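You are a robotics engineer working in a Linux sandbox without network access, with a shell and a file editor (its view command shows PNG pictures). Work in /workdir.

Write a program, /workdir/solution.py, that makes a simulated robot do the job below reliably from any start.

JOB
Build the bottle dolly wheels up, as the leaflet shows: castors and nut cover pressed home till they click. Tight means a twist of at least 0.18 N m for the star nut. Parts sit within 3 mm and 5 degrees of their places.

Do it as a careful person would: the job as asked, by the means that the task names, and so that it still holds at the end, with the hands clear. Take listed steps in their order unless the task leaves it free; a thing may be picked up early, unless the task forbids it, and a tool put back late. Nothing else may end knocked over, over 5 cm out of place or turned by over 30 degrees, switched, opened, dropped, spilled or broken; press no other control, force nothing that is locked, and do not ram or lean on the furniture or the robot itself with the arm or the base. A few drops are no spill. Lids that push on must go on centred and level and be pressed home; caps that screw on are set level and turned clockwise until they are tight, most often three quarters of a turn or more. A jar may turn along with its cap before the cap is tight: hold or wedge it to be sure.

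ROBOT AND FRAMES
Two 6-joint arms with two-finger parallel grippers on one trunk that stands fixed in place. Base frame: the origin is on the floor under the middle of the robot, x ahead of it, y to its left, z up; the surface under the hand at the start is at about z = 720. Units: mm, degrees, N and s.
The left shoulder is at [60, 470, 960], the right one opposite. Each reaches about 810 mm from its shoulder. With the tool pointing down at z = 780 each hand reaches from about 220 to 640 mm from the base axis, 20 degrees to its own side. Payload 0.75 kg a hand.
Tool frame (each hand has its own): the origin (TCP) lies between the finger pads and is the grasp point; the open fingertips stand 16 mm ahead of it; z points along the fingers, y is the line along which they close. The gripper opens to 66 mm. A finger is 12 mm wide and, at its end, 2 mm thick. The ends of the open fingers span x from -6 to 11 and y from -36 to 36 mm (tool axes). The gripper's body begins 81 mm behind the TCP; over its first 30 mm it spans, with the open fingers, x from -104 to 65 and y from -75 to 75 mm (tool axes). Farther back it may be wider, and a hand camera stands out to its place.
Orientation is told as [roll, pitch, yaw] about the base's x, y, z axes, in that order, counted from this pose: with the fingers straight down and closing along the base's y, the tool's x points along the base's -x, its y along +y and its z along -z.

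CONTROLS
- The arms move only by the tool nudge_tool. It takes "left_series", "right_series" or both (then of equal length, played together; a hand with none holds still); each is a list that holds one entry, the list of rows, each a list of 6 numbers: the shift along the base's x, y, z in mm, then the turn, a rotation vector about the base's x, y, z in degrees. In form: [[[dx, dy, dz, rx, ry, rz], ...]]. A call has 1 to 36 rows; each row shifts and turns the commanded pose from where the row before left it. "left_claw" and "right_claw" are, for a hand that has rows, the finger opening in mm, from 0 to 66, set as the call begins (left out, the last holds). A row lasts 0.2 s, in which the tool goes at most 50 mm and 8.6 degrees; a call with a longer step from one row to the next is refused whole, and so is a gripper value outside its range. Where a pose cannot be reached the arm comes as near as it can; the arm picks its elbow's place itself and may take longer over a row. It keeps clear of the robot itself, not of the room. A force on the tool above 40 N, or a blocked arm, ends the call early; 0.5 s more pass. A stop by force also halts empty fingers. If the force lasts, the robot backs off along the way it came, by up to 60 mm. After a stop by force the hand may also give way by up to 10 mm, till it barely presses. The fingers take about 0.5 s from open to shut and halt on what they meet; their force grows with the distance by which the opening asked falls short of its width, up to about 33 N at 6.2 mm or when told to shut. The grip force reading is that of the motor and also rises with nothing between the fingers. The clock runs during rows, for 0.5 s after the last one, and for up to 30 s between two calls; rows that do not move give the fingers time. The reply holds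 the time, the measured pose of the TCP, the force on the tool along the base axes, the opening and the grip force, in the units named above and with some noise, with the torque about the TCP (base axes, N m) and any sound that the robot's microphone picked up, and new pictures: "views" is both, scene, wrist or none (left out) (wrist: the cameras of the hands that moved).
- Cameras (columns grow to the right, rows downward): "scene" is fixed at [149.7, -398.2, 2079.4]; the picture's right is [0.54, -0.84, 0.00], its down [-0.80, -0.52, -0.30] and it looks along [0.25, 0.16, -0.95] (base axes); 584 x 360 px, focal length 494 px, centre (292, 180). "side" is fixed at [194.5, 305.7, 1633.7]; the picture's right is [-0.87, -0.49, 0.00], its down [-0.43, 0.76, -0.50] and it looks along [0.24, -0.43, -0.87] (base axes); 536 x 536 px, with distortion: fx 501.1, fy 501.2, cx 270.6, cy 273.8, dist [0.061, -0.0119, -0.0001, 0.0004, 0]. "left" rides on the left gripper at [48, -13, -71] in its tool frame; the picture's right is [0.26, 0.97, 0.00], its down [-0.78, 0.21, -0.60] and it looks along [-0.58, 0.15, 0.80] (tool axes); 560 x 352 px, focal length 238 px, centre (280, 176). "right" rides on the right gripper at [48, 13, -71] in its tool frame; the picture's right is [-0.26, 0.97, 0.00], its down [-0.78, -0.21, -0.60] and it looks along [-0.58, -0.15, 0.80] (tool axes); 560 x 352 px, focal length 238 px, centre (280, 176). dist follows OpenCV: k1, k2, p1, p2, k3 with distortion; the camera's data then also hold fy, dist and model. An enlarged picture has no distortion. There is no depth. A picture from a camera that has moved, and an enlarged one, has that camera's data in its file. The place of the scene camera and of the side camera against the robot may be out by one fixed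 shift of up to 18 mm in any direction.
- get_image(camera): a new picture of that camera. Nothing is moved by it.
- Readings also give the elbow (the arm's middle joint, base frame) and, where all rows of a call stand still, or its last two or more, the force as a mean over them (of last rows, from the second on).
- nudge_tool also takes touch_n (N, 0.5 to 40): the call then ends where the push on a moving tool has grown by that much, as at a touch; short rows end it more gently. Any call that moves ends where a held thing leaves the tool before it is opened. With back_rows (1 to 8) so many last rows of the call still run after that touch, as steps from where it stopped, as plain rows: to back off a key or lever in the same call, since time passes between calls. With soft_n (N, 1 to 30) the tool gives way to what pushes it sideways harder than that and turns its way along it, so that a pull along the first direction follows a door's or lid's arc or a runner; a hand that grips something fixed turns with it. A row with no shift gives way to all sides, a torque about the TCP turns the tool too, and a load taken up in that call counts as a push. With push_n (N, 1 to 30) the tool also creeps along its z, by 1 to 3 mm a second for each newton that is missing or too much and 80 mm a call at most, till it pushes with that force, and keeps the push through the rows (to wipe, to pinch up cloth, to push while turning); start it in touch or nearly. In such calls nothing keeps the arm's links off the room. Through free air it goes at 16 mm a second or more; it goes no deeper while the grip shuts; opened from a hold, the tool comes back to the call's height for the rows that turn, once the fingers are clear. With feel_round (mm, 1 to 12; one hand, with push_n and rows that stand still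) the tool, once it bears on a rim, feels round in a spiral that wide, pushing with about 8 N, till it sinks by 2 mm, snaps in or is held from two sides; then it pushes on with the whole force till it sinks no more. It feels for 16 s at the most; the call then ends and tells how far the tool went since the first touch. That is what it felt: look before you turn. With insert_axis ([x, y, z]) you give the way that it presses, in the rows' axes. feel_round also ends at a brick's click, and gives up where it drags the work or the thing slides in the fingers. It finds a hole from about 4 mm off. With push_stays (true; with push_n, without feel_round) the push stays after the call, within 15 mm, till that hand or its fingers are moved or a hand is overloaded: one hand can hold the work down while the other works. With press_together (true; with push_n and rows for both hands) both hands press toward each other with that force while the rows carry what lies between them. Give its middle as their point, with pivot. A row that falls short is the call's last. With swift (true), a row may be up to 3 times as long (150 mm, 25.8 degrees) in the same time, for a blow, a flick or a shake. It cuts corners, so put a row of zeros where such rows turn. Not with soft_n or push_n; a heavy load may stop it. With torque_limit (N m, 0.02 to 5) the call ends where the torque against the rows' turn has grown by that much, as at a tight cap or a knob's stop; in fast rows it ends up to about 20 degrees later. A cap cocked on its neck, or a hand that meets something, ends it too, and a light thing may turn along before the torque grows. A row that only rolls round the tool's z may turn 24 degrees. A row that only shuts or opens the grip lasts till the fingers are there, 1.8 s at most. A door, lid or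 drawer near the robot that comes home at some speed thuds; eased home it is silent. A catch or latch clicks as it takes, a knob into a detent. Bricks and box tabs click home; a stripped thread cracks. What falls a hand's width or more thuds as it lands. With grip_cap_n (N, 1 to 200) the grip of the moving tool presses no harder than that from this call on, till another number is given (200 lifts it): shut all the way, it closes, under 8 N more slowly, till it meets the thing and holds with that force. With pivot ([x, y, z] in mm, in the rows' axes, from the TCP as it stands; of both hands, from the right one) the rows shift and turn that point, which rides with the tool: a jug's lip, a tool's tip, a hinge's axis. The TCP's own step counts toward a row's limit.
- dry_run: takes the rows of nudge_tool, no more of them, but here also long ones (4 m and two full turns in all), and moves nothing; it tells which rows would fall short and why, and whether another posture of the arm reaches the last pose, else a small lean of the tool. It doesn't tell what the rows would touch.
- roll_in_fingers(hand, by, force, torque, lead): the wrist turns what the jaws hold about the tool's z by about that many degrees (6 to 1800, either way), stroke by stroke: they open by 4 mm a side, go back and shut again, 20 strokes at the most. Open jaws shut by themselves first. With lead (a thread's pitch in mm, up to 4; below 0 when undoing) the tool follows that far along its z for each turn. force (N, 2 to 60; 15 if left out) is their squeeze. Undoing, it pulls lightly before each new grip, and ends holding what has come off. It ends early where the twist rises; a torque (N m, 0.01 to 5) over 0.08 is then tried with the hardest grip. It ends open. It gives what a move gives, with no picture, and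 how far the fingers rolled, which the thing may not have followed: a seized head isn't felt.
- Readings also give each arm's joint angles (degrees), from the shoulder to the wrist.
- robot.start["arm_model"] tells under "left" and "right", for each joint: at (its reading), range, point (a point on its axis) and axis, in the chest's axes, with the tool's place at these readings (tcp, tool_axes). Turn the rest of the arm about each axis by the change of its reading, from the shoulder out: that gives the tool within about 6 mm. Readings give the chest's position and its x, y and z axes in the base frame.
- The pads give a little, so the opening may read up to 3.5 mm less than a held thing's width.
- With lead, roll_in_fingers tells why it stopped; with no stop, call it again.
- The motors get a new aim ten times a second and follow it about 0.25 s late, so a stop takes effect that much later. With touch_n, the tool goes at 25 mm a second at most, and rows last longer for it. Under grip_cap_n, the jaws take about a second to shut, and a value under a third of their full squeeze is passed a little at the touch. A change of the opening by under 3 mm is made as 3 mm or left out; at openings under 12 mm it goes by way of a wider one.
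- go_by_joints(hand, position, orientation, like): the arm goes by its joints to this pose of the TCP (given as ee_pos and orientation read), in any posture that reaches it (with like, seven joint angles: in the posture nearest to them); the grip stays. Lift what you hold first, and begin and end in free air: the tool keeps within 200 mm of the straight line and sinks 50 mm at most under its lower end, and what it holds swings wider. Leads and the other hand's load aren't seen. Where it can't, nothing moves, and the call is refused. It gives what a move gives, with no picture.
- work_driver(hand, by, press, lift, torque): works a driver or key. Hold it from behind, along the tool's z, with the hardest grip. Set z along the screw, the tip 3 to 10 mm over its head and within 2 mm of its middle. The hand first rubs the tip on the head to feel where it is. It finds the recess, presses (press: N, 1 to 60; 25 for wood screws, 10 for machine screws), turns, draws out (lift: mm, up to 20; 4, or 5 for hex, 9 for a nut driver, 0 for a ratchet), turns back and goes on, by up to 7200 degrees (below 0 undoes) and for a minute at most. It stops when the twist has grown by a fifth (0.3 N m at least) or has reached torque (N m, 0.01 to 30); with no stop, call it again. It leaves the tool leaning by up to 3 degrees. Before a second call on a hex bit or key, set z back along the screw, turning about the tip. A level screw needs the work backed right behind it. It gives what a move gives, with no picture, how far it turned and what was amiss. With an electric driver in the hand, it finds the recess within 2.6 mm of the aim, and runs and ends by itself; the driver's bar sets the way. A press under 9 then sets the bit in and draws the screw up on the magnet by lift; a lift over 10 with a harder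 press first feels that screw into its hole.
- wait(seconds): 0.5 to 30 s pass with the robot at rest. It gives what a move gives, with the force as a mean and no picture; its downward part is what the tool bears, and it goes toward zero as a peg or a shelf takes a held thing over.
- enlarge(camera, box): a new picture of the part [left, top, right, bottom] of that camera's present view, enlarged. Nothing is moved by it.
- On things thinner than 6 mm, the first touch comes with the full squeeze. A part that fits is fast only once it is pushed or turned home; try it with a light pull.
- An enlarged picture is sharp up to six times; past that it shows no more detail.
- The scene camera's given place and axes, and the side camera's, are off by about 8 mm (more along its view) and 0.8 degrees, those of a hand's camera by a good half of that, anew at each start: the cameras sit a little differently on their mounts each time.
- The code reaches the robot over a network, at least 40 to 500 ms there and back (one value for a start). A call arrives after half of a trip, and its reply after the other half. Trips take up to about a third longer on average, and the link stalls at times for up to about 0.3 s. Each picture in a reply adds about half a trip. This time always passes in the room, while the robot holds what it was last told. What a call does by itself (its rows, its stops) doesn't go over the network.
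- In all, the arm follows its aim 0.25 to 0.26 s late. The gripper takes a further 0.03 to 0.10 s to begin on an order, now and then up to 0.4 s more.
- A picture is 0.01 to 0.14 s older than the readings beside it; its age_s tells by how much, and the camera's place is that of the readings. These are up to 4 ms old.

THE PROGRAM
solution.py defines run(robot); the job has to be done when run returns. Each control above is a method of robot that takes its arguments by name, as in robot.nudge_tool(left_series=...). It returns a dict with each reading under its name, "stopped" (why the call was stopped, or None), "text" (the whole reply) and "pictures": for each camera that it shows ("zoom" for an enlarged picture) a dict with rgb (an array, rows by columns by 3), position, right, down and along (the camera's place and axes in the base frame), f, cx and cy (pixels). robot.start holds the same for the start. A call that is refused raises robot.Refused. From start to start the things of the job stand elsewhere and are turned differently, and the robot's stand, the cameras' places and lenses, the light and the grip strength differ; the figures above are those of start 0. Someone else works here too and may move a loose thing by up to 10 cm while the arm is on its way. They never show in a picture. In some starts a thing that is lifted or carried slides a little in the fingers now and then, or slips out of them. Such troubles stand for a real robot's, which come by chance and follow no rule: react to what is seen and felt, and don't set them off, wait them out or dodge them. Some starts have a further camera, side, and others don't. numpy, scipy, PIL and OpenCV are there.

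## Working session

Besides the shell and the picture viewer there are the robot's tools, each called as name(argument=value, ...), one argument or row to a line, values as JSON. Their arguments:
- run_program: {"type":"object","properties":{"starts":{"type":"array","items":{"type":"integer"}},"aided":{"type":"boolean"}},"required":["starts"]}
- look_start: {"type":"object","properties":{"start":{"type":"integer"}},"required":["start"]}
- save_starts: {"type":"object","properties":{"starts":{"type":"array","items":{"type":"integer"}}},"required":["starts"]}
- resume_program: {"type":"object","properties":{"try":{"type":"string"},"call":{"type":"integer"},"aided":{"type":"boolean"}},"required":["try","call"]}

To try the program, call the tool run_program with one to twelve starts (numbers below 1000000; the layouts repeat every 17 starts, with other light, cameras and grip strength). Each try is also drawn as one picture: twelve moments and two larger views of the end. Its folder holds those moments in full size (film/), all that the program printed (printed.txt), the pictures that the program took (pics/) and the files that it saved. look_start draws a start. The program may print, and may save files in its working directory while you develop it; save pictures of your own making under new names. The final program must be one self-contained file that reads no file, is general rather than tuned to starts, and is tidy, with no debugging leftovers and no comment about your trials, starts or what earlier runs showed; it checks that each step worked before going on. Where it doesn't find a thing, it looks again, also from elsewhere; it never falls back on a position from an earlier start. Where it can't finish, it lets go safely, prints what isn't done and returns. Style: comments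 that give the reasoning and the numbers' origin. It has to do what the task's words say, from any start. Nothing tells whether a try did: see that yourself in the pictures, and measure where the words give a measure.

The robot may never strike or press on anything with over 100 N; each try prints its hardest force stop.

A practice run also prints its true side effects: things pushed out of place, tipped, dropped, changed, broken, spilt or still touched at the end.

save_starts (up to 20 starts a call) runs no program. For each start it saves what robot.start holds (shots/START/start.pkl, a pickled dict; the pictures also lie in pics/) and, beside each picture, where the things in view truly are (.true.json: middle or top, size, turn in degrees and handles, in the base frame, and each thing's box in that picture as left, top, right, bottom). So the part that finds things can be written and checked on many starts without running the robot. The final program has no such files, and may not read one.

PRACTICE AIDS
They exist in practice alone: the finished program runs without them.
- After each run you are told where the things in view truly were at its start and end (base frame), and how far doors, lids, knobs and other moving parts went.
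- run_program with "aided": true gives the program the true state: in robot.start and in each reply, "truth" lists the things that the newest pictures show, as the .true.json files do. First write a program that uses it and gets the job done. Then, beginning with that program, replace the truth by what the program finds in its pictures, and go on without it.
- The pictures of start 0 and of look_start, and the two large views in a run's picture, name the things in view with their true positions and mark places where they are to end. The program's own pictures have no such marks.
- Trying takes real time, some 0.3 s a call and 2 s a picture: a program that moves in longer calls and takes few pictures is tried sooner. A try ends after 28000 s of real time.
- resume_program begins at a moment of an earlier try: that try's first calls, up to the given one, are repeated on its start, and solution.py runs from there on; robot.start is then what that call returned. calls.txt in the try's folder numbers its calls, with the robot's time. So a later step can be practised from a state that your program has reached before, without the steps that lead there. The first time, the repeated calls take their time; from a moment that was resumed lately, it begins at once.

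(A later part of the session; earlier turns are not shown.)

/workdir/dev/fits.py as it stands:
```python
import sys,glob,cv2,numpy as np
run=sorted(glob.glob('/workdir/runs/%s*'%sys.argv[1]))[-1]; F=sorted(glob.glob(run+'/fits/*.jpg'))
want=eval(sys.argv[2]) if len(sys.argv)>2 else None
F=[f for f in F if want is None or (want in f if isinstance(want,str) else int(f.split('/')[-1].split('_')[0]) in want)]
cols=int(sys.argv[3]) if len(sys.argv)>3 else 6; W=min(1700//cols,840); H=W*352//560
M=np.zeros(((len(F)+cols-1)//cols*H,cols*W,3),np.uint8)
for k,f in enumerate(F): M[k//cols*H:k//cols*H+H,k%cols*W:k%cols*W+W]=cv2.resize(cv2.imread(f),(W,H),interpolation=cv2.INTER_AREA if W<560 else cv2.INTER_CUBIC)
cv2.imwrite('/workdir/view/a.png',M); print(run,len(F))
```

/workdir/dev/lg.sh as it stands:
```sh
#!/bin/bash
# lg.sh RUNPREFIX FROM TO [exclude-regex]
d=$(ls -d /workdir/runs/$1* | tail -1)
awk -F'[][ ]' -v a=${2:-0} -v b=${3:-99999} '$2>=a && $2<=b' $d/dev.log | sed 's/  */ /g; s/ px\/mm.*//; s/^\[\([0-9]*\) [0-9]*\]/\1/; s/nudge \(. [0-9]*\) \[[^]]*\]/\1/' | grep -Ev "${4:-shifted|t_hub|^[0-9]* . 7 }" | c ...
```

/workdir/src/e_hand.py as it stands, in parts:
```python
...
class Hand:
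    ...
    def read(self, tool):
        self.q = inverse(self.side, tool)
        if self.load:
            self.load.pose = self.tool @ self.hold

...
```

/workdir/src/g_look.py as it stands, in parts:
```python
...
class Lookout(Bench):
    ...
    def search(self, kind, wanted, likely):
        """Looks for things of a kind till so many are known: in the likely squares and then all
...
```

```bash
cd /workdir; awk -F'[][ ]' '$2>=113 && $2<=146' runs/046_start77/dev.log | grep -v "fit#" | sed 's/  */ /g; s/ M \[.*//' | cut -c1-130; python3 dev/fits.py 046_start77 '[52,54,56,58,63,65]' 3
```

```text
[113 187] nudge l 4 [ 99.7 67.3 -40.2 1.4 0.5 0.6] -> [449.6, 17.7, 785.7] F [0.1, -0.3, 1.0]
[114 189] nudge l 7 [ -0.3 -2.9 -19. -0.2 -0.3 -0.1] -> [446.3, 12.5, 765.7] F [-0.1, -1.6, 1.1]
[114 189] lined up [ 0.08 -0.07 -4.61 -0.08 0.07 -0.03] step [-0.01 0.01 -4.61]
[116 189] mis [-1.51 3.74 26.07 -0.78 -0.63 -0.07]
[117 192] nudge l 7 [ 0.7 -2.8 0. 0.8 0.5 0.3] -> [445.5, 10.4, 764.0] F [-2.4, 2.4, 2.0]
[118 194] nudge l 7 [ 1.7 -0.8 1.6 0. 0. 0. ] -> [448.6, 9.4, 767.2] F [-0.2, 0.4, 1.2]
[119 196] nudge l 7 [-0.9 0.2 -1.1 0. 0. 0. ] -> [448.1, 9.9, 765.6] F [0.2, -0.6, 1.6]
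[120 198] nudge l 7 [-0.4 -0.1 -0.1 0. 0. 0. ] -> [447.3, 10.7, 764.4] F [-1.9, 1.8, 1.7]
[121 200] nudge l 7 [-0.1 -0.4 0.4 0. 0. 0. ] -> [448.4, 9.3, 766.5] F [-0.1, -0.5, 2.0]
[121 200] lined up [-1.31 0.42 -5.14 0.04 0.13 0.12] step [-0. 0.01 -5.14]
[123 200] mis [ 2.07 1.96 27.28 -1.18 0.74 -0.35]
[124 203] nudge l 7 [-3. -1.1 -1.3 1.1 -0.8 0.4] -> [443.7, 8.8, 763.4] F [-2.5, 2.5, 0.5]
[125 206] nudge l 7 [ 1.5 -0.9 1.9 0. 0. 0. ] -> [446.6, 6.4, 767.4] F [-0.8, 0.2, 1.1]
[126 208] nudge l 7 [-0.9 1. -1.4 0. 0. 0. ] -> [445.5, 7.8, 765.3] F [-0.4, 1.1, 0.4]
[126 208] lined up [-0.45 0.15 -4.08 -0.08 -0.01 -0.09] step [-0. 0. -4.08]
[128 208] mis [ 1.52 -0.09 25.63 -0.76 -0.44 -0.27]
[129 210] nudge l 6 [ -0. 0. -12.1 0. 0. 0. ] -> [447.3, 5.8, 761.4] F [-3.0, 2.5, 8.0]
[129 210] shifted [ 2.03 -1.92 -3.31 -0.68 -0.49 -0. ]
[130 212] nudge l 6 [ 4.5 -5.2 34.5 -1.6 -1.3 0.2] -> [444.3, 8.7, 764.7] F [-0.2, 0.7, -3.5]
[131 212] ENTER arm [-1.5 0. ] False [ 3.69 -2.2 22.81 -1.45 -0.93 -0.27]
[132 215] nudge l 7 [ -7.2 6.3 -22.6 2.6 1.7 0.2] -> [442.6, 8.5, 765.8] F [-0.1, -1.6, 1.3]
[132 215] lined up [ 0.2 0.52 -4.77 0.23 0.2 -0.02] step [-0. 0. -4.77]
[134 215] mis [-0.66 -0.22 25.61 -0.06 -0.31 -0.02]
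[135 218] nudge l 7 [-0.2 1. 0. 0. 0.3 0.1] -> [442.8, 11.1, 764.4] F [0.3, -0.7, 1.8]
[136 220] nudge l 7 [-0.2 -1.5 1.5 0. 0. 0. ] -> [442.3, 8.4, 766.3] F [-0.3, 0.6, 0.6]
[137 222] nudge l 7 [ 0.2 0.8 -0.3 0. 0. 0. ] -> [442.7, 9.3, 766.0] F [-1.8, 2.2, 0.7]
[137 222] lined up [-0.07 0.33 -4.16 -0.23 -0.14 0.06] step [ 0. -0. -4.16]
[139 222] mis [ 1.85 0.44 26.48 -0.51 0.23 -0.51]
[140 225] nudge l 7 [-3.1 0.5 -1.2 0.5 -0.2 0.5] -> [439.9, 10.5, 764.9] F [-1.0, 0.4, 0.6]
[141 227] nudge l 7 [-0.2 -0.7 0.2 0. 0. 0. ] -> [440.0, 9.6, 765.1] F [-0.6, 0.5, 1.2]
[141 227] lined up [-0.33 0.16 -3.98 0.01 -0.04 0.09] step [-0. 0. -3.98]
[143 227] mis [ 0.68 -1.27 25.44 -0.55 0.28 -0.28]
[144 230] nudge l 6 [ -0. 0. -11.9 0. 0. 0. ] -> [442.0, 7.5, 761.7] F [-2.2, 1.8, 6.6]
[144 230] shifted [ 2.06 -2.03 -3.43 -0.7 -0.57 0.03]
[145 232] nudge l 6 [ 4.8 -5.6 35.2 -1.7 -1.4 0.1] -> [439.2, 10.6, 765.0] F [0.0, 0.3, -2.9]
[146 232] ENTER arm [-1.5 0. ] False [ 2.93 -3.5 22.54 -1.25 -0.29 -0.26]
/workdir/runs/046_start77 6
```

View /workdir/view/a.png

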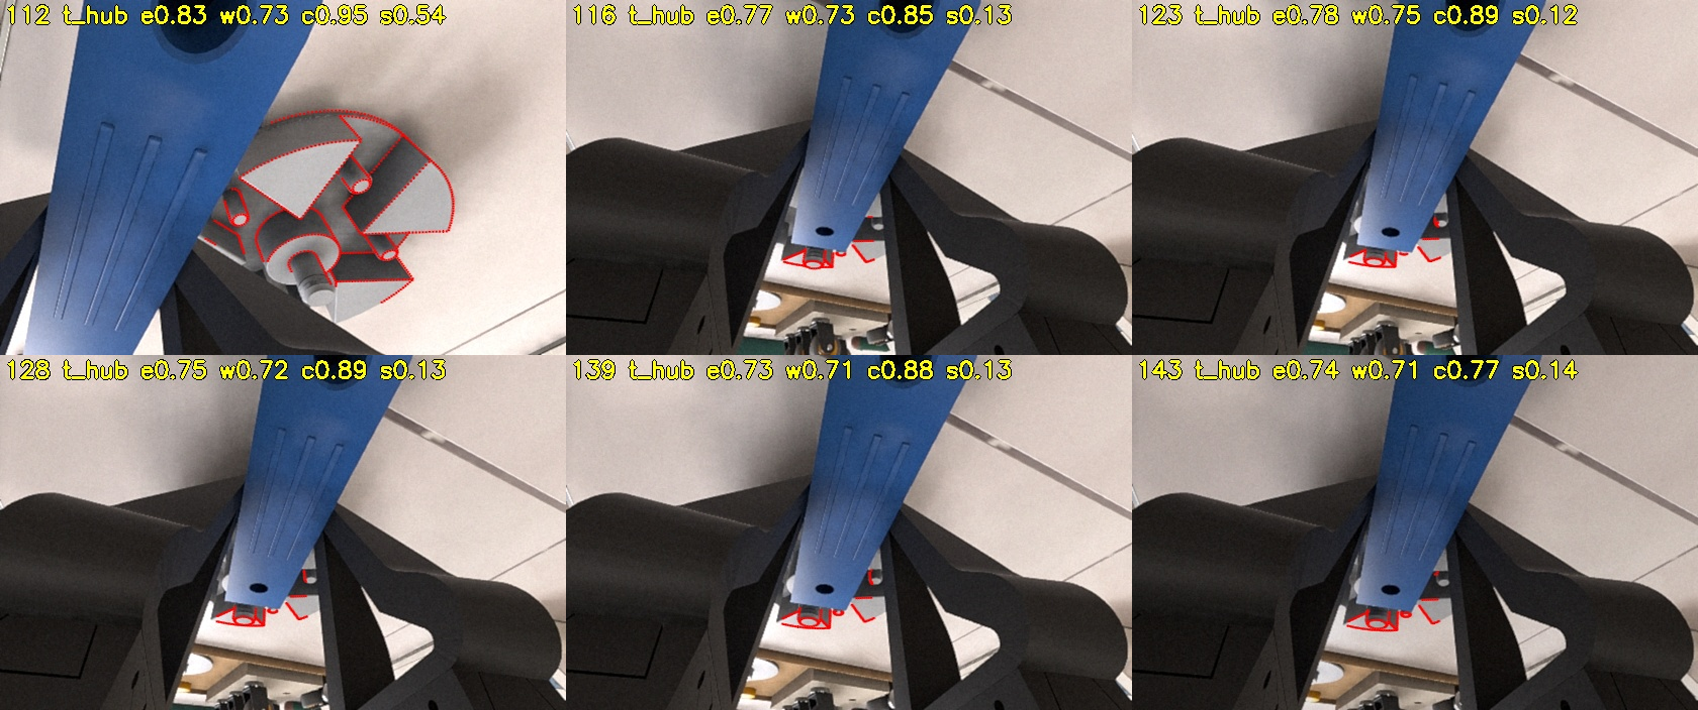

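```bash
cd /workdir; cat > dev/rl2.py <<'E'
import re,glob,sys,numpy as np
out=[]
for d in sorted(glob.glob('/workdir/runs/046_*')):
    Ls=open(d+'/dev.log').read().split('\n'); last=None; p0=None
    for l in Ls:
        if '> bear_on' in l: p0=last; name=l.split()[-1]
        if '> let_go' in l and p0 is not None: out.append('%s %.1f/%.0f'%(name[:2],np.linalg.norm((last-p0)[:2]),(last-p0)[2])); p0=None
        m=re.search(r'^\[(\d+).*nudge (.) \d+ \[([^]]*)\].*-> \[([^]]*)\] F \[([^]]*)\]',l)
        if m: last=np.array(m[4].split(','),float)
print(', '.join(out))
E
python3 dev/rl2.py; W=150 dev/lg.sh 046_start73 124 176 't_hub|^[0-9]* . [678] |TEXT|shifted' | head -50;  W=150 dev/lg.sh 046_start72 50 70 't_hub|^[0-9]* . [678] |shifted' | head -40
```

```text
co 0.2/-3, ca 4.1/-9, ca 4.5/-10, ca 2.7/-11, co 0.9/-2, ca 3.8/-9, ca 5.0/-9, ca 2.9/-9, ca 2.7/-9, ca 5.1/-11, co 0.8/-2, ca 3.5/-10, ca 6.0/-9, ca 15.0/-15, ca 2.2/-8, ca 3.1/-10, ca 1.0/-4, co 0.6/-4, ca 5.5/-10, ca 4.2/-10, ca 24.3/-16, ca 5.1/-11, ca 2.6/-8, co 0.5/-1, ca 3.7/-9, ca 5.5/-9, ca 3.4/-10, ca 2.6/-10, ca 1.6/-8, co 0.6/-2, ca 2.5/-9, ca 5.6/-12, ca 6.5/-9, ca 3.8/-10, ca 4.5/-11, co 1.0/-4, ca 3.8/-12, ca 1.6/-9, ca 2.9/-9, ca 2.6/-9, ca 1.6/-9, co 0.6/-2, ca 4.6/-11, ca 2.7/-10, ca 3.2/-11, ca 3.6/-11, ca 3.7/-10, co 0.7/-2, ca 2.1/-11, ca 4.0/-10, ca 5.9/-9, ca 4.4/-4, co 3.1/-3, ca 4.7/-9, ca 7.1/-9, ca 3.9/-10, ca 2.3/-9, ca 4.1/-10, co 1.0/-2, ca 3.5/-9, ca 4.3/-10, ca 2.3/-10, ca 3.5/-11, ca 1.9/-9, co 0.4/-2
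124 mis [-1.14 0.72 10.32 0.43 1.12 -0.53]
124 ENTER arm [-1.5 0. ] True [-1.14 0.72 10.32 0.43 1.12 -0.53]
125 l 5 -> [433.0, 26.2, 749.6] F [-7.8, 10.3, 13.6] M [0.38, 0.27, 0.14] w 28.9 
125 > slide left
126 l 4 -> [443.1, 24.6, 750.0] F [-7.1, 7.2, 2.5] M [-0.33, -0.01, 0.05] w 28.9 
126 > let_go left
127 l 2 -> [442.0, 25.1, 750.6] F [-6.2, 6.5, 0.3] M [-0.08, -0.07, 0.06] w 28.9 
128 l 1 {'left_claw': 44.9} -> [442.1, 24.7, 750.8] F [-3.4, 3.3, 0.6] M [0.06, 0.01, 0.03] w 44.8 
129 > confirm left arm arm
130 fit#59 arm e0.77 w0.73 c1.00 s0.85 [441.7 28.6 742.5] yaw 89.5 tilt 1.8
131 SEATED arm False [ 0.83 0.76 8.33 1.74 0.34 -1.31]
132 l 10 {'left_claw': 66.0} -> [423.5, 19.0, 845.9] F [-1.2, 1.5, -2.8] M [-0.06, 0.0, 0.05] w 65.9 
133 fit#61 arm e0.76 w0.75 c0.99 s0.99 [441.6 28.4 743. ] yaw 89.6 tilt 1.3
134 SEATED arm False [ 0.9 1.1 9.4 1.27 0.19 -1.21]
134 SETBACK lost track of the arm
134 > find_again arm
135 l 3 {'left_claw': 66.0} -> [424.8, 17.3, 835.2] F [7.5, -9.2, -1.3] M [0.03, 0.06, -0.06] w 65.9 
136 fit#63 arm e0.75 w0.71 c0.99 s0.95 [441.9 28.6 743. ] yaw 89.8 tilt 0.8
136 fit#64 arm e0.75 w0.71 c0.99 s0.95 [441.9 28.6 743. ] yaw 89.8 tilt 0.8
136 fit#65 arm e0.75 w0.72 c0.99 s0.95 [441.9 28.5 743.1] yaw 89.7 tilt 1.5
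137 fit#66 tray e0.00 w0.00 c0.00 s0.00 [0. 0. 5.5] yaw 0.0 tilt 0.0
137 fit#67 hub e0.81 w0.74 c0.94 s0.51 [442. -60.9 745.8] yaw 19.0 tilt 0.4
137 > grasp left
138 l 3 {'left_claw': 66.0} -> [424.4, 17.5, 843.2] F [2.0, -2.0, -2.1] M [0.03, 0.03, 0.06] w 65.9 
139 fit#68 arm e0.76 w0.74 c0.99 s0.97 [441.8 28.3 743.1] yaw 89.7 tilt 1.4
140 fit#69 tray e0.00 w0.00 c0.00 s0.00 [0. 0. 5.5] yaw 0.0 tilt 0.0
140 fit#70 hub e0.81 w0.75 c0.96 s0.52 [442. -61.3 745.6] yaw 19.0 tilt 0.5
141 l 10 {'left_claw': 44.0} -> [444.2, 33.4, 801.1] F [6.5, -6.3, -0.7] M [0.07, -0.03, -0.07] w 44.0 
142 fit#71 arm e0.79 w0.74 c1.00 s0.70 [441.7 28.2 742.1] yaw 89.5 tilt 1.8
144 lined up [ -0.24 -3.73 -24.91 -0.03 0.51 -0.42] step [ -0.02 -3.59 -24.93]
145 l 5 -> [442.9, 26.9, 749.3] F [-5.5, 6.4, 1.5] M [0.1, 0.02, -0.01] w 44.0 
146 l 1 {'left_claw': 0.0} -> [443.3, 26.1, 749.1] F [-3.7, 4.4, 2.1] M [-0.08, 0.07, 0.06] w 28.9 
147 l 4 -> [444.8, 24.7, 746.5] F [-3.6, 5.3, 4.8] M [-0.17, 0.08, 0.01] w 28.9 
147 > slide left
148 l 2 -> [445.0, 24.9, 745.9] F [2.9, -1.6, 1.4] M [0.03, 0.0, 0.11] w 28.9 
148 > let_go left
149 l 3 -> [444.6, 25.2, 745.8] F [-1.0, 1.1, 0.1] M [-0.07, 0.01, -0.02] w 28.9 
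150 l 1 {'left_claw': 44.9} -> [444.1, 25.6, 746.0] F [-5.0, 4.8, 0.8] M [-0.04, -0.02, -0.01] w 44.8 
151 > confirm left arm arm
152 fit#72 arm e0.31 w0.29 c0.88 s0.64 [441. 19.7 730.4] yaw 92.1 tilt 1.6
152 fit#73 arm e0.77 w0.72 c1.00 s0.74 [444.2 26.9 738.5] yaw 87.9 tilt 1.3
153 SEATED arm False [ 1.39 0.12 3.88 1.26 0.13 -1.54]
154 l 10 {'left_claw': 66.0} -> [425.8, 15.6, 844.3] F [-5.4, 9.5, 0.3] M [-0.07, 0.03, 0.04] w 65.9 
155 fit#75 arm e0.76 w0.74 c0.99 s0.95 [444.4 26.8 738.9] yaw 88.0 tilt 0.5
156 SEATED arm False [ 0.93 1.23 5.26 0.51 0.1 -1.2 ]
156 SETBACK lost track of the arm
156 > find_again arm
157 l 3 {'left_claw': 66.0} -> [426.1, 15.0, 836.8] F [-0.1, 0.6, 0.6] M [-0.03, 0.01, -0.02] w 65.9 
158 fit#77 arm e0.76 w0.71 c0.99 s0.94 [444.4 26.8 738.8] yaw 88.0 tilt 0.2
158 fit#78 arm e0.76 w0.71 c0.99 s0.94 [444.4 26.8 738.8] yaw 88.0 tilt 0.1
51 r 5 {'right_claw': 40.0} -> [423.4, -19.8, 825.1] F [-5.1, -4.9, 0.9] M [0.03, 0.06, -0.08] w 39.9 
52 fit#27 hub e0.75 w0.73 c0.95 s0.87 [430.1 -19.4 745.7] yaw 17.6 tilt 0.7
54 lined up [ -0.03 0.53 -24.77 -0.07 0.35 0.01] step [ -0. 0.45 -24.77]
55 r 5 -> [424.4, -18.5, 767.8] F [0.7, 0.6, 1.0] M [-0.08, 0.02, 0.05] w 39.9 
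56 r 1 {'right_claw': 0.0} -> [423.8, -19.0, 766.6] F [-2.2, -3.2, 3.8] M [0.13, -0.06, 0.1] w 12.5 
58 fit#28 hub e0.73 w0.71 c0.82 s0.45 [427.5 -22.3 776.3] yaw 17.4 tilt 1.4
58 > put_down right
59 TEXT stopped in row 2 (right hand): the held thing left the tool; the commanded pose is now the measured one
59 r 2 -> [359.6, -5.4, 792.1] F [-1.7, -1.3, -0.5] M [0.04, -0.04, 0.03] w 0.0 stopped in row 2 (right hand): the held thing left the tool; the comma
59 SETBACK lost track of the hub
59 > find_again hub
59 > search hub
60 TEXT stopped in row 1 (right hand): the held thing left the tool; the commanded pose is now the measured one
60 r 24 -> [363.9, -12.0, 795.0] F [-5.4, -7.4, 0.9] M [-0.01, -0.12, 0.08] w 0.0 stopped in row 1 (right hand): the held thing left the tool; the com
60 SETBACK the right hand was stopped: stopped in row 1 (right hand): the held thing left the tool; the commanded pose is now the measured one
60 > find_again hub
60 > search hub
61 r 24 -> [264.0, -635.3, 1071.4] F [2.1, -2.3, 1.0] M [-0.06, -0.04, -0.08] w 0.0 
63 fit#29 hub e0.81 w0.77 c1.00 s1.00 [367.3 -5.1 745.5] yaw 14.6 tilt 0.0
63 STEP site_hub 42s cpu 1s
63 CHECKPOINT site_hub 63
65 fit#30 hub e0.81 w0.77 c1.00 s1.00 [367.3 -5.1 745.5] yaw 14.6 tilt 0.0
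67 l 22 {'left_claw': 66.0} -> [450.8, 81.1, 914.5] F [-7.3, 5.2, -0.7] M [0.05, -0.03, -0.07] w 66.1 
68 fit#31 hub e0.84 w0.79 c0.79 s0.95 [362.4 -9.1 749.9] yaw 13.3 tilt 3.3
69 l 36 {'left_claw': 66.0} -> [231.6, 56.2, 904.8] F [0.7, -4.2, -0.9] M [0.01, 0.07, 0.14] w 66.1 
70 fit#32 hub e0.82 w0.76 c0.77 s0.93 [366.1 15. 740.1] yaw 14.1 tilt 2.8
```

```bash
cd /workdir; wc -l src/*.py; cat src/k_job.py
```

```text
   122 src/a_geom.py
   141 src/b_shape.py
   143 src/c_parts.py
   286 src/d_vision.py
   277 src/e_hand.py
   122 src/f_bench.py
   232 src/g_look.py
   117 src/h_calibrate.py
   295 src/i_handle.py
   220 src/j_dolly.py
   368 src/k_job.py
  2323 total


# ---------------------------------------------------------------------------------------------
# The job, in the leaflet's order. Each step starts from whatever state it finds, so that it can
# simply be called again after a setback.
# ---------------------------------------------------------------------------------------------

PARTS = {ARM: 5, PLATE: 1, NUT: 1, COVER: 1, CASTOR: 5}
PITCH = 2.5  # of the stud's thread, as measured
TIGHT = 0.27  # N m: half as much again as the task asks, for the error of the reading


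class Job(Builder):
    def __init__(self, robot):
        super().__init__(robot)
        # An arm enters between the hub's wedges, whose tops are 21.4 above the slot's floor. The nut
        # sinks by only 1.5 before its thread holds it up, so it has to be well centred instead.
        self.seats = [Seat(ARM, self.hub, pose(axes=rz(72 * k)) @ pose([ARM_RADIUS, 0, 0]), 21.4, 16.5,
                           point=(-46.2, 0, 5.2), give=0.7) for k in range(5)]
        self.seats += [Seat(PLATE, self.hub, pose(DECK * UP), 24, 19.8),
                       Seat(NUT, self.hub, pose((DECK + 15) * UP), 9, 10, slack=1.7)]
        self.vacated = []  # places in the tray that arms have left

    def free(self, kind):
        return [seat for seat in self.seats if seat.kind is kind and not seat.part]

    def take_stock(self):
        """Finds the castor tray with its parts, and the arm tray. The arms wait for the left hand."""
        self.search(RACK, 1, [(430, -380, 170)])
        self.search(TRAY, 1, [(430, 230, 170)])
        rack = self.all(RACK)[0]
        for kind in (PLATE, NUT, COVER):
            self.search(kind, 1, [(*rack.centre[:2], 140)])
        # Fallen castors have rolled round the block.
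        self.search(CASTOR, 5, [(*place(rack.pose, (x, y, 0))[:2], 115) for x in (160, -60) for y in (110, -110)])
        # The leaflet stands behind the castor tray and whatever lies beyond it.
        far = max(place(inv(rack.pose) @ t.pose, t.shape.hull)[:, 0].max() for t in [rack] + self.all(CASTOR))
        self.wall, self.floor = rack.pose @ pose([far + 12, 60, 0]), TABLE

    def find_again(self, thing):
        """Finds a thing that was dropped or moved. Someone else moves a thing by 10 cm at the most."""
        near = [(*thing.centre[:2], 130)]
        if thing is self.dolly:
            others = [t for t in self.things if t is not thing]
            self.things = list(others)
            try:
                self.search(thing.kind, 1, near)
                thing.pose = thing.kind.nearest_twin(self.things[-1].pose, thing.pose)
            finally:
                self.things = others + [thing]
            return
        hand = min((h for h in (self.left, self.right) if not h.load), key=lambda h: np.linalg.norm(h.tool[:3, 3] - thing.centre))
        for seat in self.free(thing.kind):  # it may have fallen onto its seat
            if np.linalg.norm(self.misfit(thing, seat)[:2]) < 12:
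                thing.pose = self.target(seat, thing.pose)
                thing.stray = True
                if self.inspect(hand, thing, thorough=True):
                    return
        if thing in self.things:
            self.things.remove(thing)
        known = self.all(thing.kind)
        self.search(thing.kind, PARTS[thing.kind] - len(self.mounted(thing.kind)), near)
        for found in self.all(thing.kind):
            found.stray |= found not in known

    def site_hub(self, turn=None):
        """Moves the bare hub to the best spot, with this turn or with any."""
        hand, hub, spot = self.right, self.dolly, self.best_spot()
        if turn is None and not hand.load and np.linalg.norm(spot - hub.pose[:3, 3]) < 12:
            return
        turns = range(-60, 61, 15) if turn is None else wrap(turn, 72) + np.array([0, -72, 72])
        self.move(hand, [hub], BY_STUD, [pose(spot, rz(heading(hub.pose[:3, 0]) + t)) for t in turns])
        if not self.inspect(hand, hub):
            raise Lost(hub)

    def bearing(self, hand, seat):
        """How far round the dolly a seat is from facing a hand's shoulder."""
        centre = self.dolly.pose[:3, 3]
        return wrap(heading(self.target(seat)[:3, 3] - centre) - heading(SHOULDERS[hand.side] - centre))

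    def effort(self, hand, seat, grips, frame):
        """How strained a hand is at a seat when the dolly has the pose frame: with its load, or
        else with the best of these grips."""
        tools, costs = (inv(hand.hold)[None], 0) if hand.load else (grips.tools, grips.costs)
        turns = (0,) if seat.kind.repeats == 1 else np.arange(0, 360, 30)
        ends = frame @ seat.bearer.pose @ seat.at @ pose(axes=rz(turns))[:, None] @ tools
        # It is cramped by the robot's deck on the one side, and by the leaflet on the other.
        leaflet = (inv(self.wall @ pose(axes=ry(WALL_LEAN))) @ ends)[..., 0, :] @ np.c_[PALM.hull, [1] * len(PALM.hull)].T
        cramped = (np.maximum(260 - ends[..., 0, 3], 0) + 2 * np.maximum(leaflet.max(-1) + 15, 0)) / 8
        return np.min(hand.strain(ends) + hand.strain(shifted(ends, 50 * UP)) + cramped + costs)

    def swing_dolly(self, turn):
        """Slides the dolly to its best spot and turns it by up to this much. It is taken by an arm
        or, if none is in reach, by the stud, which may slip in the fingers."""
        dolly = self.dolly
        by_arm = Grips(30, 44, [(arm.pose @ tool, cost) for arm in self.mounted(ARM)
                                for tool, cost in zip(BY_WAIST.tools, BY_WAIST.costs)])
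        for grips, most in [(by_arm, 108), (by_arm, 72), (BY_STUD, 108), (by_arm, 36)]:
            if grips is BY_STUD and self.mounted(PLATE):
                continue
            goal = pose(self.best_spot(), rz(np.clip(turn, -most, most)) @ dolly.pose[:3, :3])
            choices = [(self.choose(hand, dolly, grips, [goal]), hand) for hand in (self.left, self.right) if not hand.load]
            for _, hand in sorted((c for c in choices if c[0]), key=lambda c: c[0][0]):
                self.park(self.other(hand))
                self.grasp(hand, [dolly], grips, [goal])
                hand.load = None
                self.slide(hand, goal, 2 if grips is BY_STUD else -2)
                self.let_go(hand)
                if not self.inspect(hand, dolly):
                    raise Lost(dolly)
                return
        raise Setback('the dolly cannot be turned')

    def offer(self, hand, kind, grips):
        """The free seat that a hand can best fill; the dolly is moved if there is none."""
        seats = self.free(kind)
        for seat in seats:
            if any(self.engaged(thing, seat) for thing in self.all(kind)):
                return seat
        for _ in range(5):
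            efforts = [self.effort(hand, seat, grips, self.dolly.pose) for seat in seats]
            spot, axes = self.best_spot(), self.dolly.pose[:3, :3]
            least, turn = min((abs(turn) / 150 + self.effort(hand, seat, grips, pose(spot, rz(turn) @ axes)), turn)
                              for turn in range(-180, 180, 6) for seat in seats)
            if min(efforts) < max(2, least + 0.5):
                return seats[np.argmin(efforts + np.abs([self.bearing(hand, seat) for seat in seats]) / 1000)]
            if self.mounted(ARM):
                self.swing_dolly(turn)
            else:
                self.site_hub(turn)
        raise Setback(f'no seat for the {kind.name} is in reach')

    def fetch(self, hand, seat, grips, things=None):
        """Gets a part for a seat into the fingers. One that is part way onto its seat is taken
        where it is."""
        if not hand.load:
            self.park(self.other(hand))
            things = [t for t in self.all(seat.kind) if self.engaged(t, seat)] or things or self.all(seat.kind)
            turns = (0,) if seat.kind.repeats == 1 else range(0, 360, 30)
            self.grasp(hand, things, grips, [self.target(seat) @ pose(axes=rz(turn)) for turn in turns])
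            if not self.engaged(hand.load, seat):
                self.vacated += [hand.load.pose] * (seat.kind is ARM)
                self.lift(hand)

    def bring_nearer(self, hand):
        """Moves an arm that is too far off for a proper grip to a place that another has left."""
        places = [where for where in self.vacated if self.vacant(ARM.shape, where, hand.load)]
        if not places:
            raise Setback('no arm is in reach')
        self.move(hand, self.all(ARM), ANYHOW, places[:2])

    def lay_arm(self):
        """Lays an arm on its peg, and with it turns the hub so that the next slot is in reach."""
        hand = self.left
        if hand.load and hand.grips is ANYHOW:
            self.bring_nearer(hand)
        seat = self.offer(hand, ARM, BY_SIDES)
        try:
            self.fetch(hand, seat, BY_SIDES)
        except NoGrip:
            self.bring_nearer(hand)
            self.fetch(hand, seat, BY_SIDES)
        arm = hand.load
        self.insert(hand, seat, self.target(seat), short=1.5)
        self.lower(hand, seat)
        turns = [self.bearing(hand, other) for other in self.free(ARM) if other is not seat]
        turn = min(turns, key=abs) if turns else 0
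        spot, grip = self.best_spot(), inv(self.dolly.pose) @ hand.tool
        goals = [pose(spot, rz(np.clip(turn, -rest, rest) - turn) @ self.dolly.pose[:3, :3]) for rest in range(36, 110, 6)]
        for goal in [goal for goal in goals if hand.strain(goal @ grip) < 1.5][:1]:
            self.slide(hand, goal)
        self.let_go(hand)
        self.confirm(hand, arm, seat)
        self.seats.append(Seat(CASTOR, seat.part, pose([SOCKET_X, 0, DECK - STEM]), STEM, STEM - 4.5))

    def lay_plate(self):
        hand = self.right
        seat = self.offer(hand, PLATE, BY_BOSS)
        self.fetch(hand, seat, BY_BOSS)
        plate = hand.load
        self.insert(hand, seat, self.handiest(hand, seat))
        self.lower(hand, seat)
        self.let_go(hand)
        self.confirm(hand, plate, seat)

    def twist(self, hand, seat, span, push):
        """Turns the held nut clockwise by up to span, and returns whether it got tight. The hand
        bears down, so that friction holds the dolly; that gives some 0.5 N m before the dolly turns
        along, and so spares the thread. A nut that runs free reads up to 0.15 N m, the wrist's friction."""
        axis, tool, angle, torques = self.target(seat)[:3, 3], hand.tool, 0, [0.15]
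        while angle < span:
            excess = torques[-1] - min(np.median(torques), 0.2)
            angles = np.linspace(angle, min(angle + (12 if excess > 0.12 else 40), span), 6)
            path = [shifted(turned(tool, -a * UP, axis), -PITCH * a / 360 * UP) for a in angles]
            hand.check(hand.press(path, push + 8 * (excess > 0.12), pace=20))
            angle, torques = angles[-1], torques + [hand.moment[2]]
            if max(min(torques[-2:]), torques[-1] - 0.2) - min(np.median(torques), 0.2) > TIGHT:
                return True
        return False

    def screw_nut(self):
        hand, (nut,) = self.right, self.all(NUT)
        seat = self.offer(hand, NUT, UPRIGHT)
        if not self.engaged(nut, seat):
            # A nut that lay near the robot is held aslant. Its thread is only started that way.
            self.fetch(hand, seat, BY_FLANGE)
            self.insert(hand, seat, self.handiest(hand, seat, -140))
            self.twist(hand, seat, 60, 9)
        for _ in range(7):  # it takes three turns, and the wrist makes nearly one at a time
            if hand.load:
                self.let_go(hand, 25)
            rolls = hand.joints(nut.pose @ UPRIGHT.tools)[:, 5]
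            wound_back = UPRIGHT.only(zip(UPRIGHT.tools, np.abs(rolls + 155) / 20))
            self.grasp(hand, [nut], wound_back)
            self.measure_hold(hand)
            if not self.sight(hand, seat) or np.linalg.norm(self.misfit(nut, seat)[:2]) > 4:
                raise Setback('the star nut is not on the stud')
            if self.twist(hand, seat, 160 - hand.q[5], 16):
                self.let_go(hand)
                self.confirm(hand, nut, seat)
                self.seats.append(Seat(COVER, seat.part, pose(14.5 * UP), 6.5, 4.3, slack=2.5))
                return
        raise Setback('the star nut does not get tight')

    def snap_in(self, hand, seat, grips, things=None):
        """Puts a part on its seat and presses it home: in the fingers or, if it slides in them, from
        above. The click tells that it is home."""
        self.fetch(hand, seat, grips, things)
        part, tips = hand.load, ON_TOP[seat.kind]
        self.insert(hand, seat, self.handiest(hand, seat))
        self.bear_on(hand, seat, inv(hand.hold))
        if not hand.clicked:
            self.let_go(hand)
            part.pose = shifted(self.target(seat, part.pose), seat.entered / 2 * UP)
            if not self.inspect(hand, part) or not self.sight(hand, seat):
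                raise Lost(part)
            choice = self.engaged(part, seat) and self.choose(hand, part, tips)
            if choice:
                self.reach_for(hand, part, tips, choice[1])
                hand.shift(-TIP_GAP * UP, pace=2.5)
                self.bear_on(hand, seat, backed(choice[1], -TIP_GAP))
        if hand.clicked:
            self.count_in(part, seat, self.target(seat, part.pose))
        self.let_go(hand)
        if not seat.part:
            raise Setback(f'the {part.kind.name} does not click')

    def fit_cover(self):
        hand = self.right
        seat = self.offer(hand, COVER, UPRIGHT)
        try:
            self.fetch(hand, seat, BY_RIM)
        except NoGrip:
            self.drag(hand, *self.all(COVER), BY_RIM)
        self.snap_in(hand, seat, BY_RIM)

    def clearings(self, castor):
        """Poses for a castor in the open: on the block or in the other half of its tray, whichever is
        handier. It can rest on an ear, on its back, or on its wheel and stem; the two nearest of these
        attitudes are offered."""
        spots = np.vstack([box((-50, -75, -100), (-45, 0, 45), (TRAY_FLOOR,)), box((72,), (-45, 0, 45), (24,))])
        costs, spots = np.abs(spots[:, 1]) / 5, place(self.all(RACK)[0].pose, spots)
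        costs += np.abs(spots[:, 0] - 390) / 2
        for other in self.all(CASTOR):
            costs += (other is not castor) * 3 * np.maximum(95 - np.linalg.norm(spots - other.centre, axis=1), 0)
        spot = spots[np.argmin(costs)]
        rests = sorted((rx(90), rx(-90), ry(-94), ry(65)), key=lambda rest: -rest[2] @ castor.pose[2, :3])
        return [pose(spot - [*(axes @ castor.shape.centre)[:2], (castor.shape.hull @ axes[2]).min()], axes)
                for axes in yawed(30, rests[:2])]

    def next_castor(self):
        """The castor that is the least trouble, the hand that picks it up, and its grips. One that
        lies is taken by its stem and passed to the other hand; if its stem is hard to get at, it is
        first moved into the open."""
        options = []
        for hand, castor in itertools.product((self.left, self.right), self.all(CASTOR)):
            begun = [seat for seat in self.free(CASTOR) if self.engaged(castor, seat)]
            for grips, trouble in [(BY_EARS, 0), (BY_STEM, 6)] + [(grips, 11) for grips in ROUGH]:
                if trouble - 100 * len(begun) < min((option[0] for option in options), default=np.inf):
                    choice = self.choose(hand, castor, grips, self.clearings(castor) if grips in ROUGH else None)
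                    if choice:
                        options.append((choice[0] + trouble - 100 * len(begun), castor, hand, grips))
        if not options:
            raise NoGrip('no castor can be gripped as it lies')
        return min(options, key=lambda option: option[0])[1:]

    def fit_castor(self):
        holder = next((hand for hand in (self.left, self.right) if hand.load), None)
        castor, hand, grips = (holder.load, holder, holder.grips) if holder else self.next_castor()
        if grips in ROUGH:
            self.move(hand, [castor], grips, self.clearings(castor))
            grips = BY_STEM
        fitter = hand if grips is BY_EARS else self.other(hand)
        seat = self.offer(fitter, CASTOR, self.usable(hand, castor, grips) if grips is BY_EARS and not holder else BY_EARS)
        if grips is BY_STEM:
            if not hand.load:
                self.park(fitter)
                self.grasp(hand, [castor], BY_STEM)
                self.lift(hand)
            self.hand_over(hand, BY_EARS, self.target(seat))
        self.snap_in(fitter, seat, BY_EARS, [castor])

    def handiest(self, hand, seat, roll=0):
        """A seat's pose; for a round part, turned so that the wrist is nearest to a roll."""
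        targets = self.target(seat) @ pose(axes=rz((0,) if seat.kind.repeats == 1 else np.arange(0, 360, 5)))
        tools = targets @ inv(hand.hold)
        return targets[np.argmin(hand.strain(tools) + np.abs(hand.joints(tools)[:, 5] - roll) / 100)]

    def persist(self, step, *arguments):
        """Tries a step till it works, finding again whatever gets lost on the way."""
        lost = []
        for attempts_left in range(7, -1, -1):
            try:
                while lost:
                    self.find_again(lost[-1])
                    lost.pop()
                return step(*arguments)
            except (Setback, self.robot.Refused) as setback:
                if not attempts_left:
                    raise
                if isinstance(setback, Lost) and setback.thing not in lost:
                    lost.append(setback.thing)

    def add(self, kind, count):
        """Fits one more part of a kind, unless so many are on already."""
        steps = {ARM: self.lay_arm, PLATE: self.lay_plate, NUT: self.screw_nut, COVER: self.fit_cover,
                 CASTOR: self.fit_castor}
        if len(self.mounted(kind)) < count:
            steps[kind]()

    def work(self):
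        self.persist(self.calibrate, self.right)
        self.persist(self.take_stock)
        self.persist(self.site_hub)
        self.persist(self.calibrate, self.left)
        self.persist(self.search, ARM, 5, [(*self.all(TRAY)[0].centre[:2], 140)])
        for kind, count in PARTS.items():
            for k in range(count):
                self.persist(self.add, kind, k + 1)

    def withdraw(self, hand):
        """Leaves a load on its seat or in a tray, and takes the hand out of the way."""
        thing = hand.load
        if thing and any(self.engaged(thing, seat) for seat in self.free(thing.kind)):
            self.let_go(hand)
        elif thing:
            spots = [place(tray.pose, box((-90, -45), (-45, 0, 45), (TRAY_FLOOR,))) for tray in self.all(TRAY) + self.all(RACK)]
            spots = np.vstack(spots + [[*thing.source[:2, 3], place(thing.source, thing.shape.hull)[:, 2].min()]])
            turns = yawed(30, [rot(swing(hand.tool[:3, 2], -UP)) @ thing.pose[:3, :3]]) + [thing.source[:3, :3]]
            targets = [pose(spot - [0, 0, (thing.shape.hull @ axes[2]).min()], axes) for spot in spots for axes in turns]
            self.put_down(hand, [where for where in targets if self.vacant(thing.shape, where, thing)])
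        self.park(hand)


def run(robot):
    job = Job(robot)
    try:
        job.work()
    except (Setback, robot.Refused) as setback:
        print('Cannot finish:', setback)
    for hand in (job.left, job.right):
        try:
            job.withdraw(hand)
        except (Setback, robot.Refused) as setback:
            print(f'The {hand.side} hand stays where it is:', setback)
    missing = [f'{count - len(job.mounted(kind))} x {kind.name}' for kind, count in PARTS.items()
               if len(job.mounted(kind)) < count]
    print('Not fitted: ' + ', '.join(missing) if missing else 'The dolly is built.')
```

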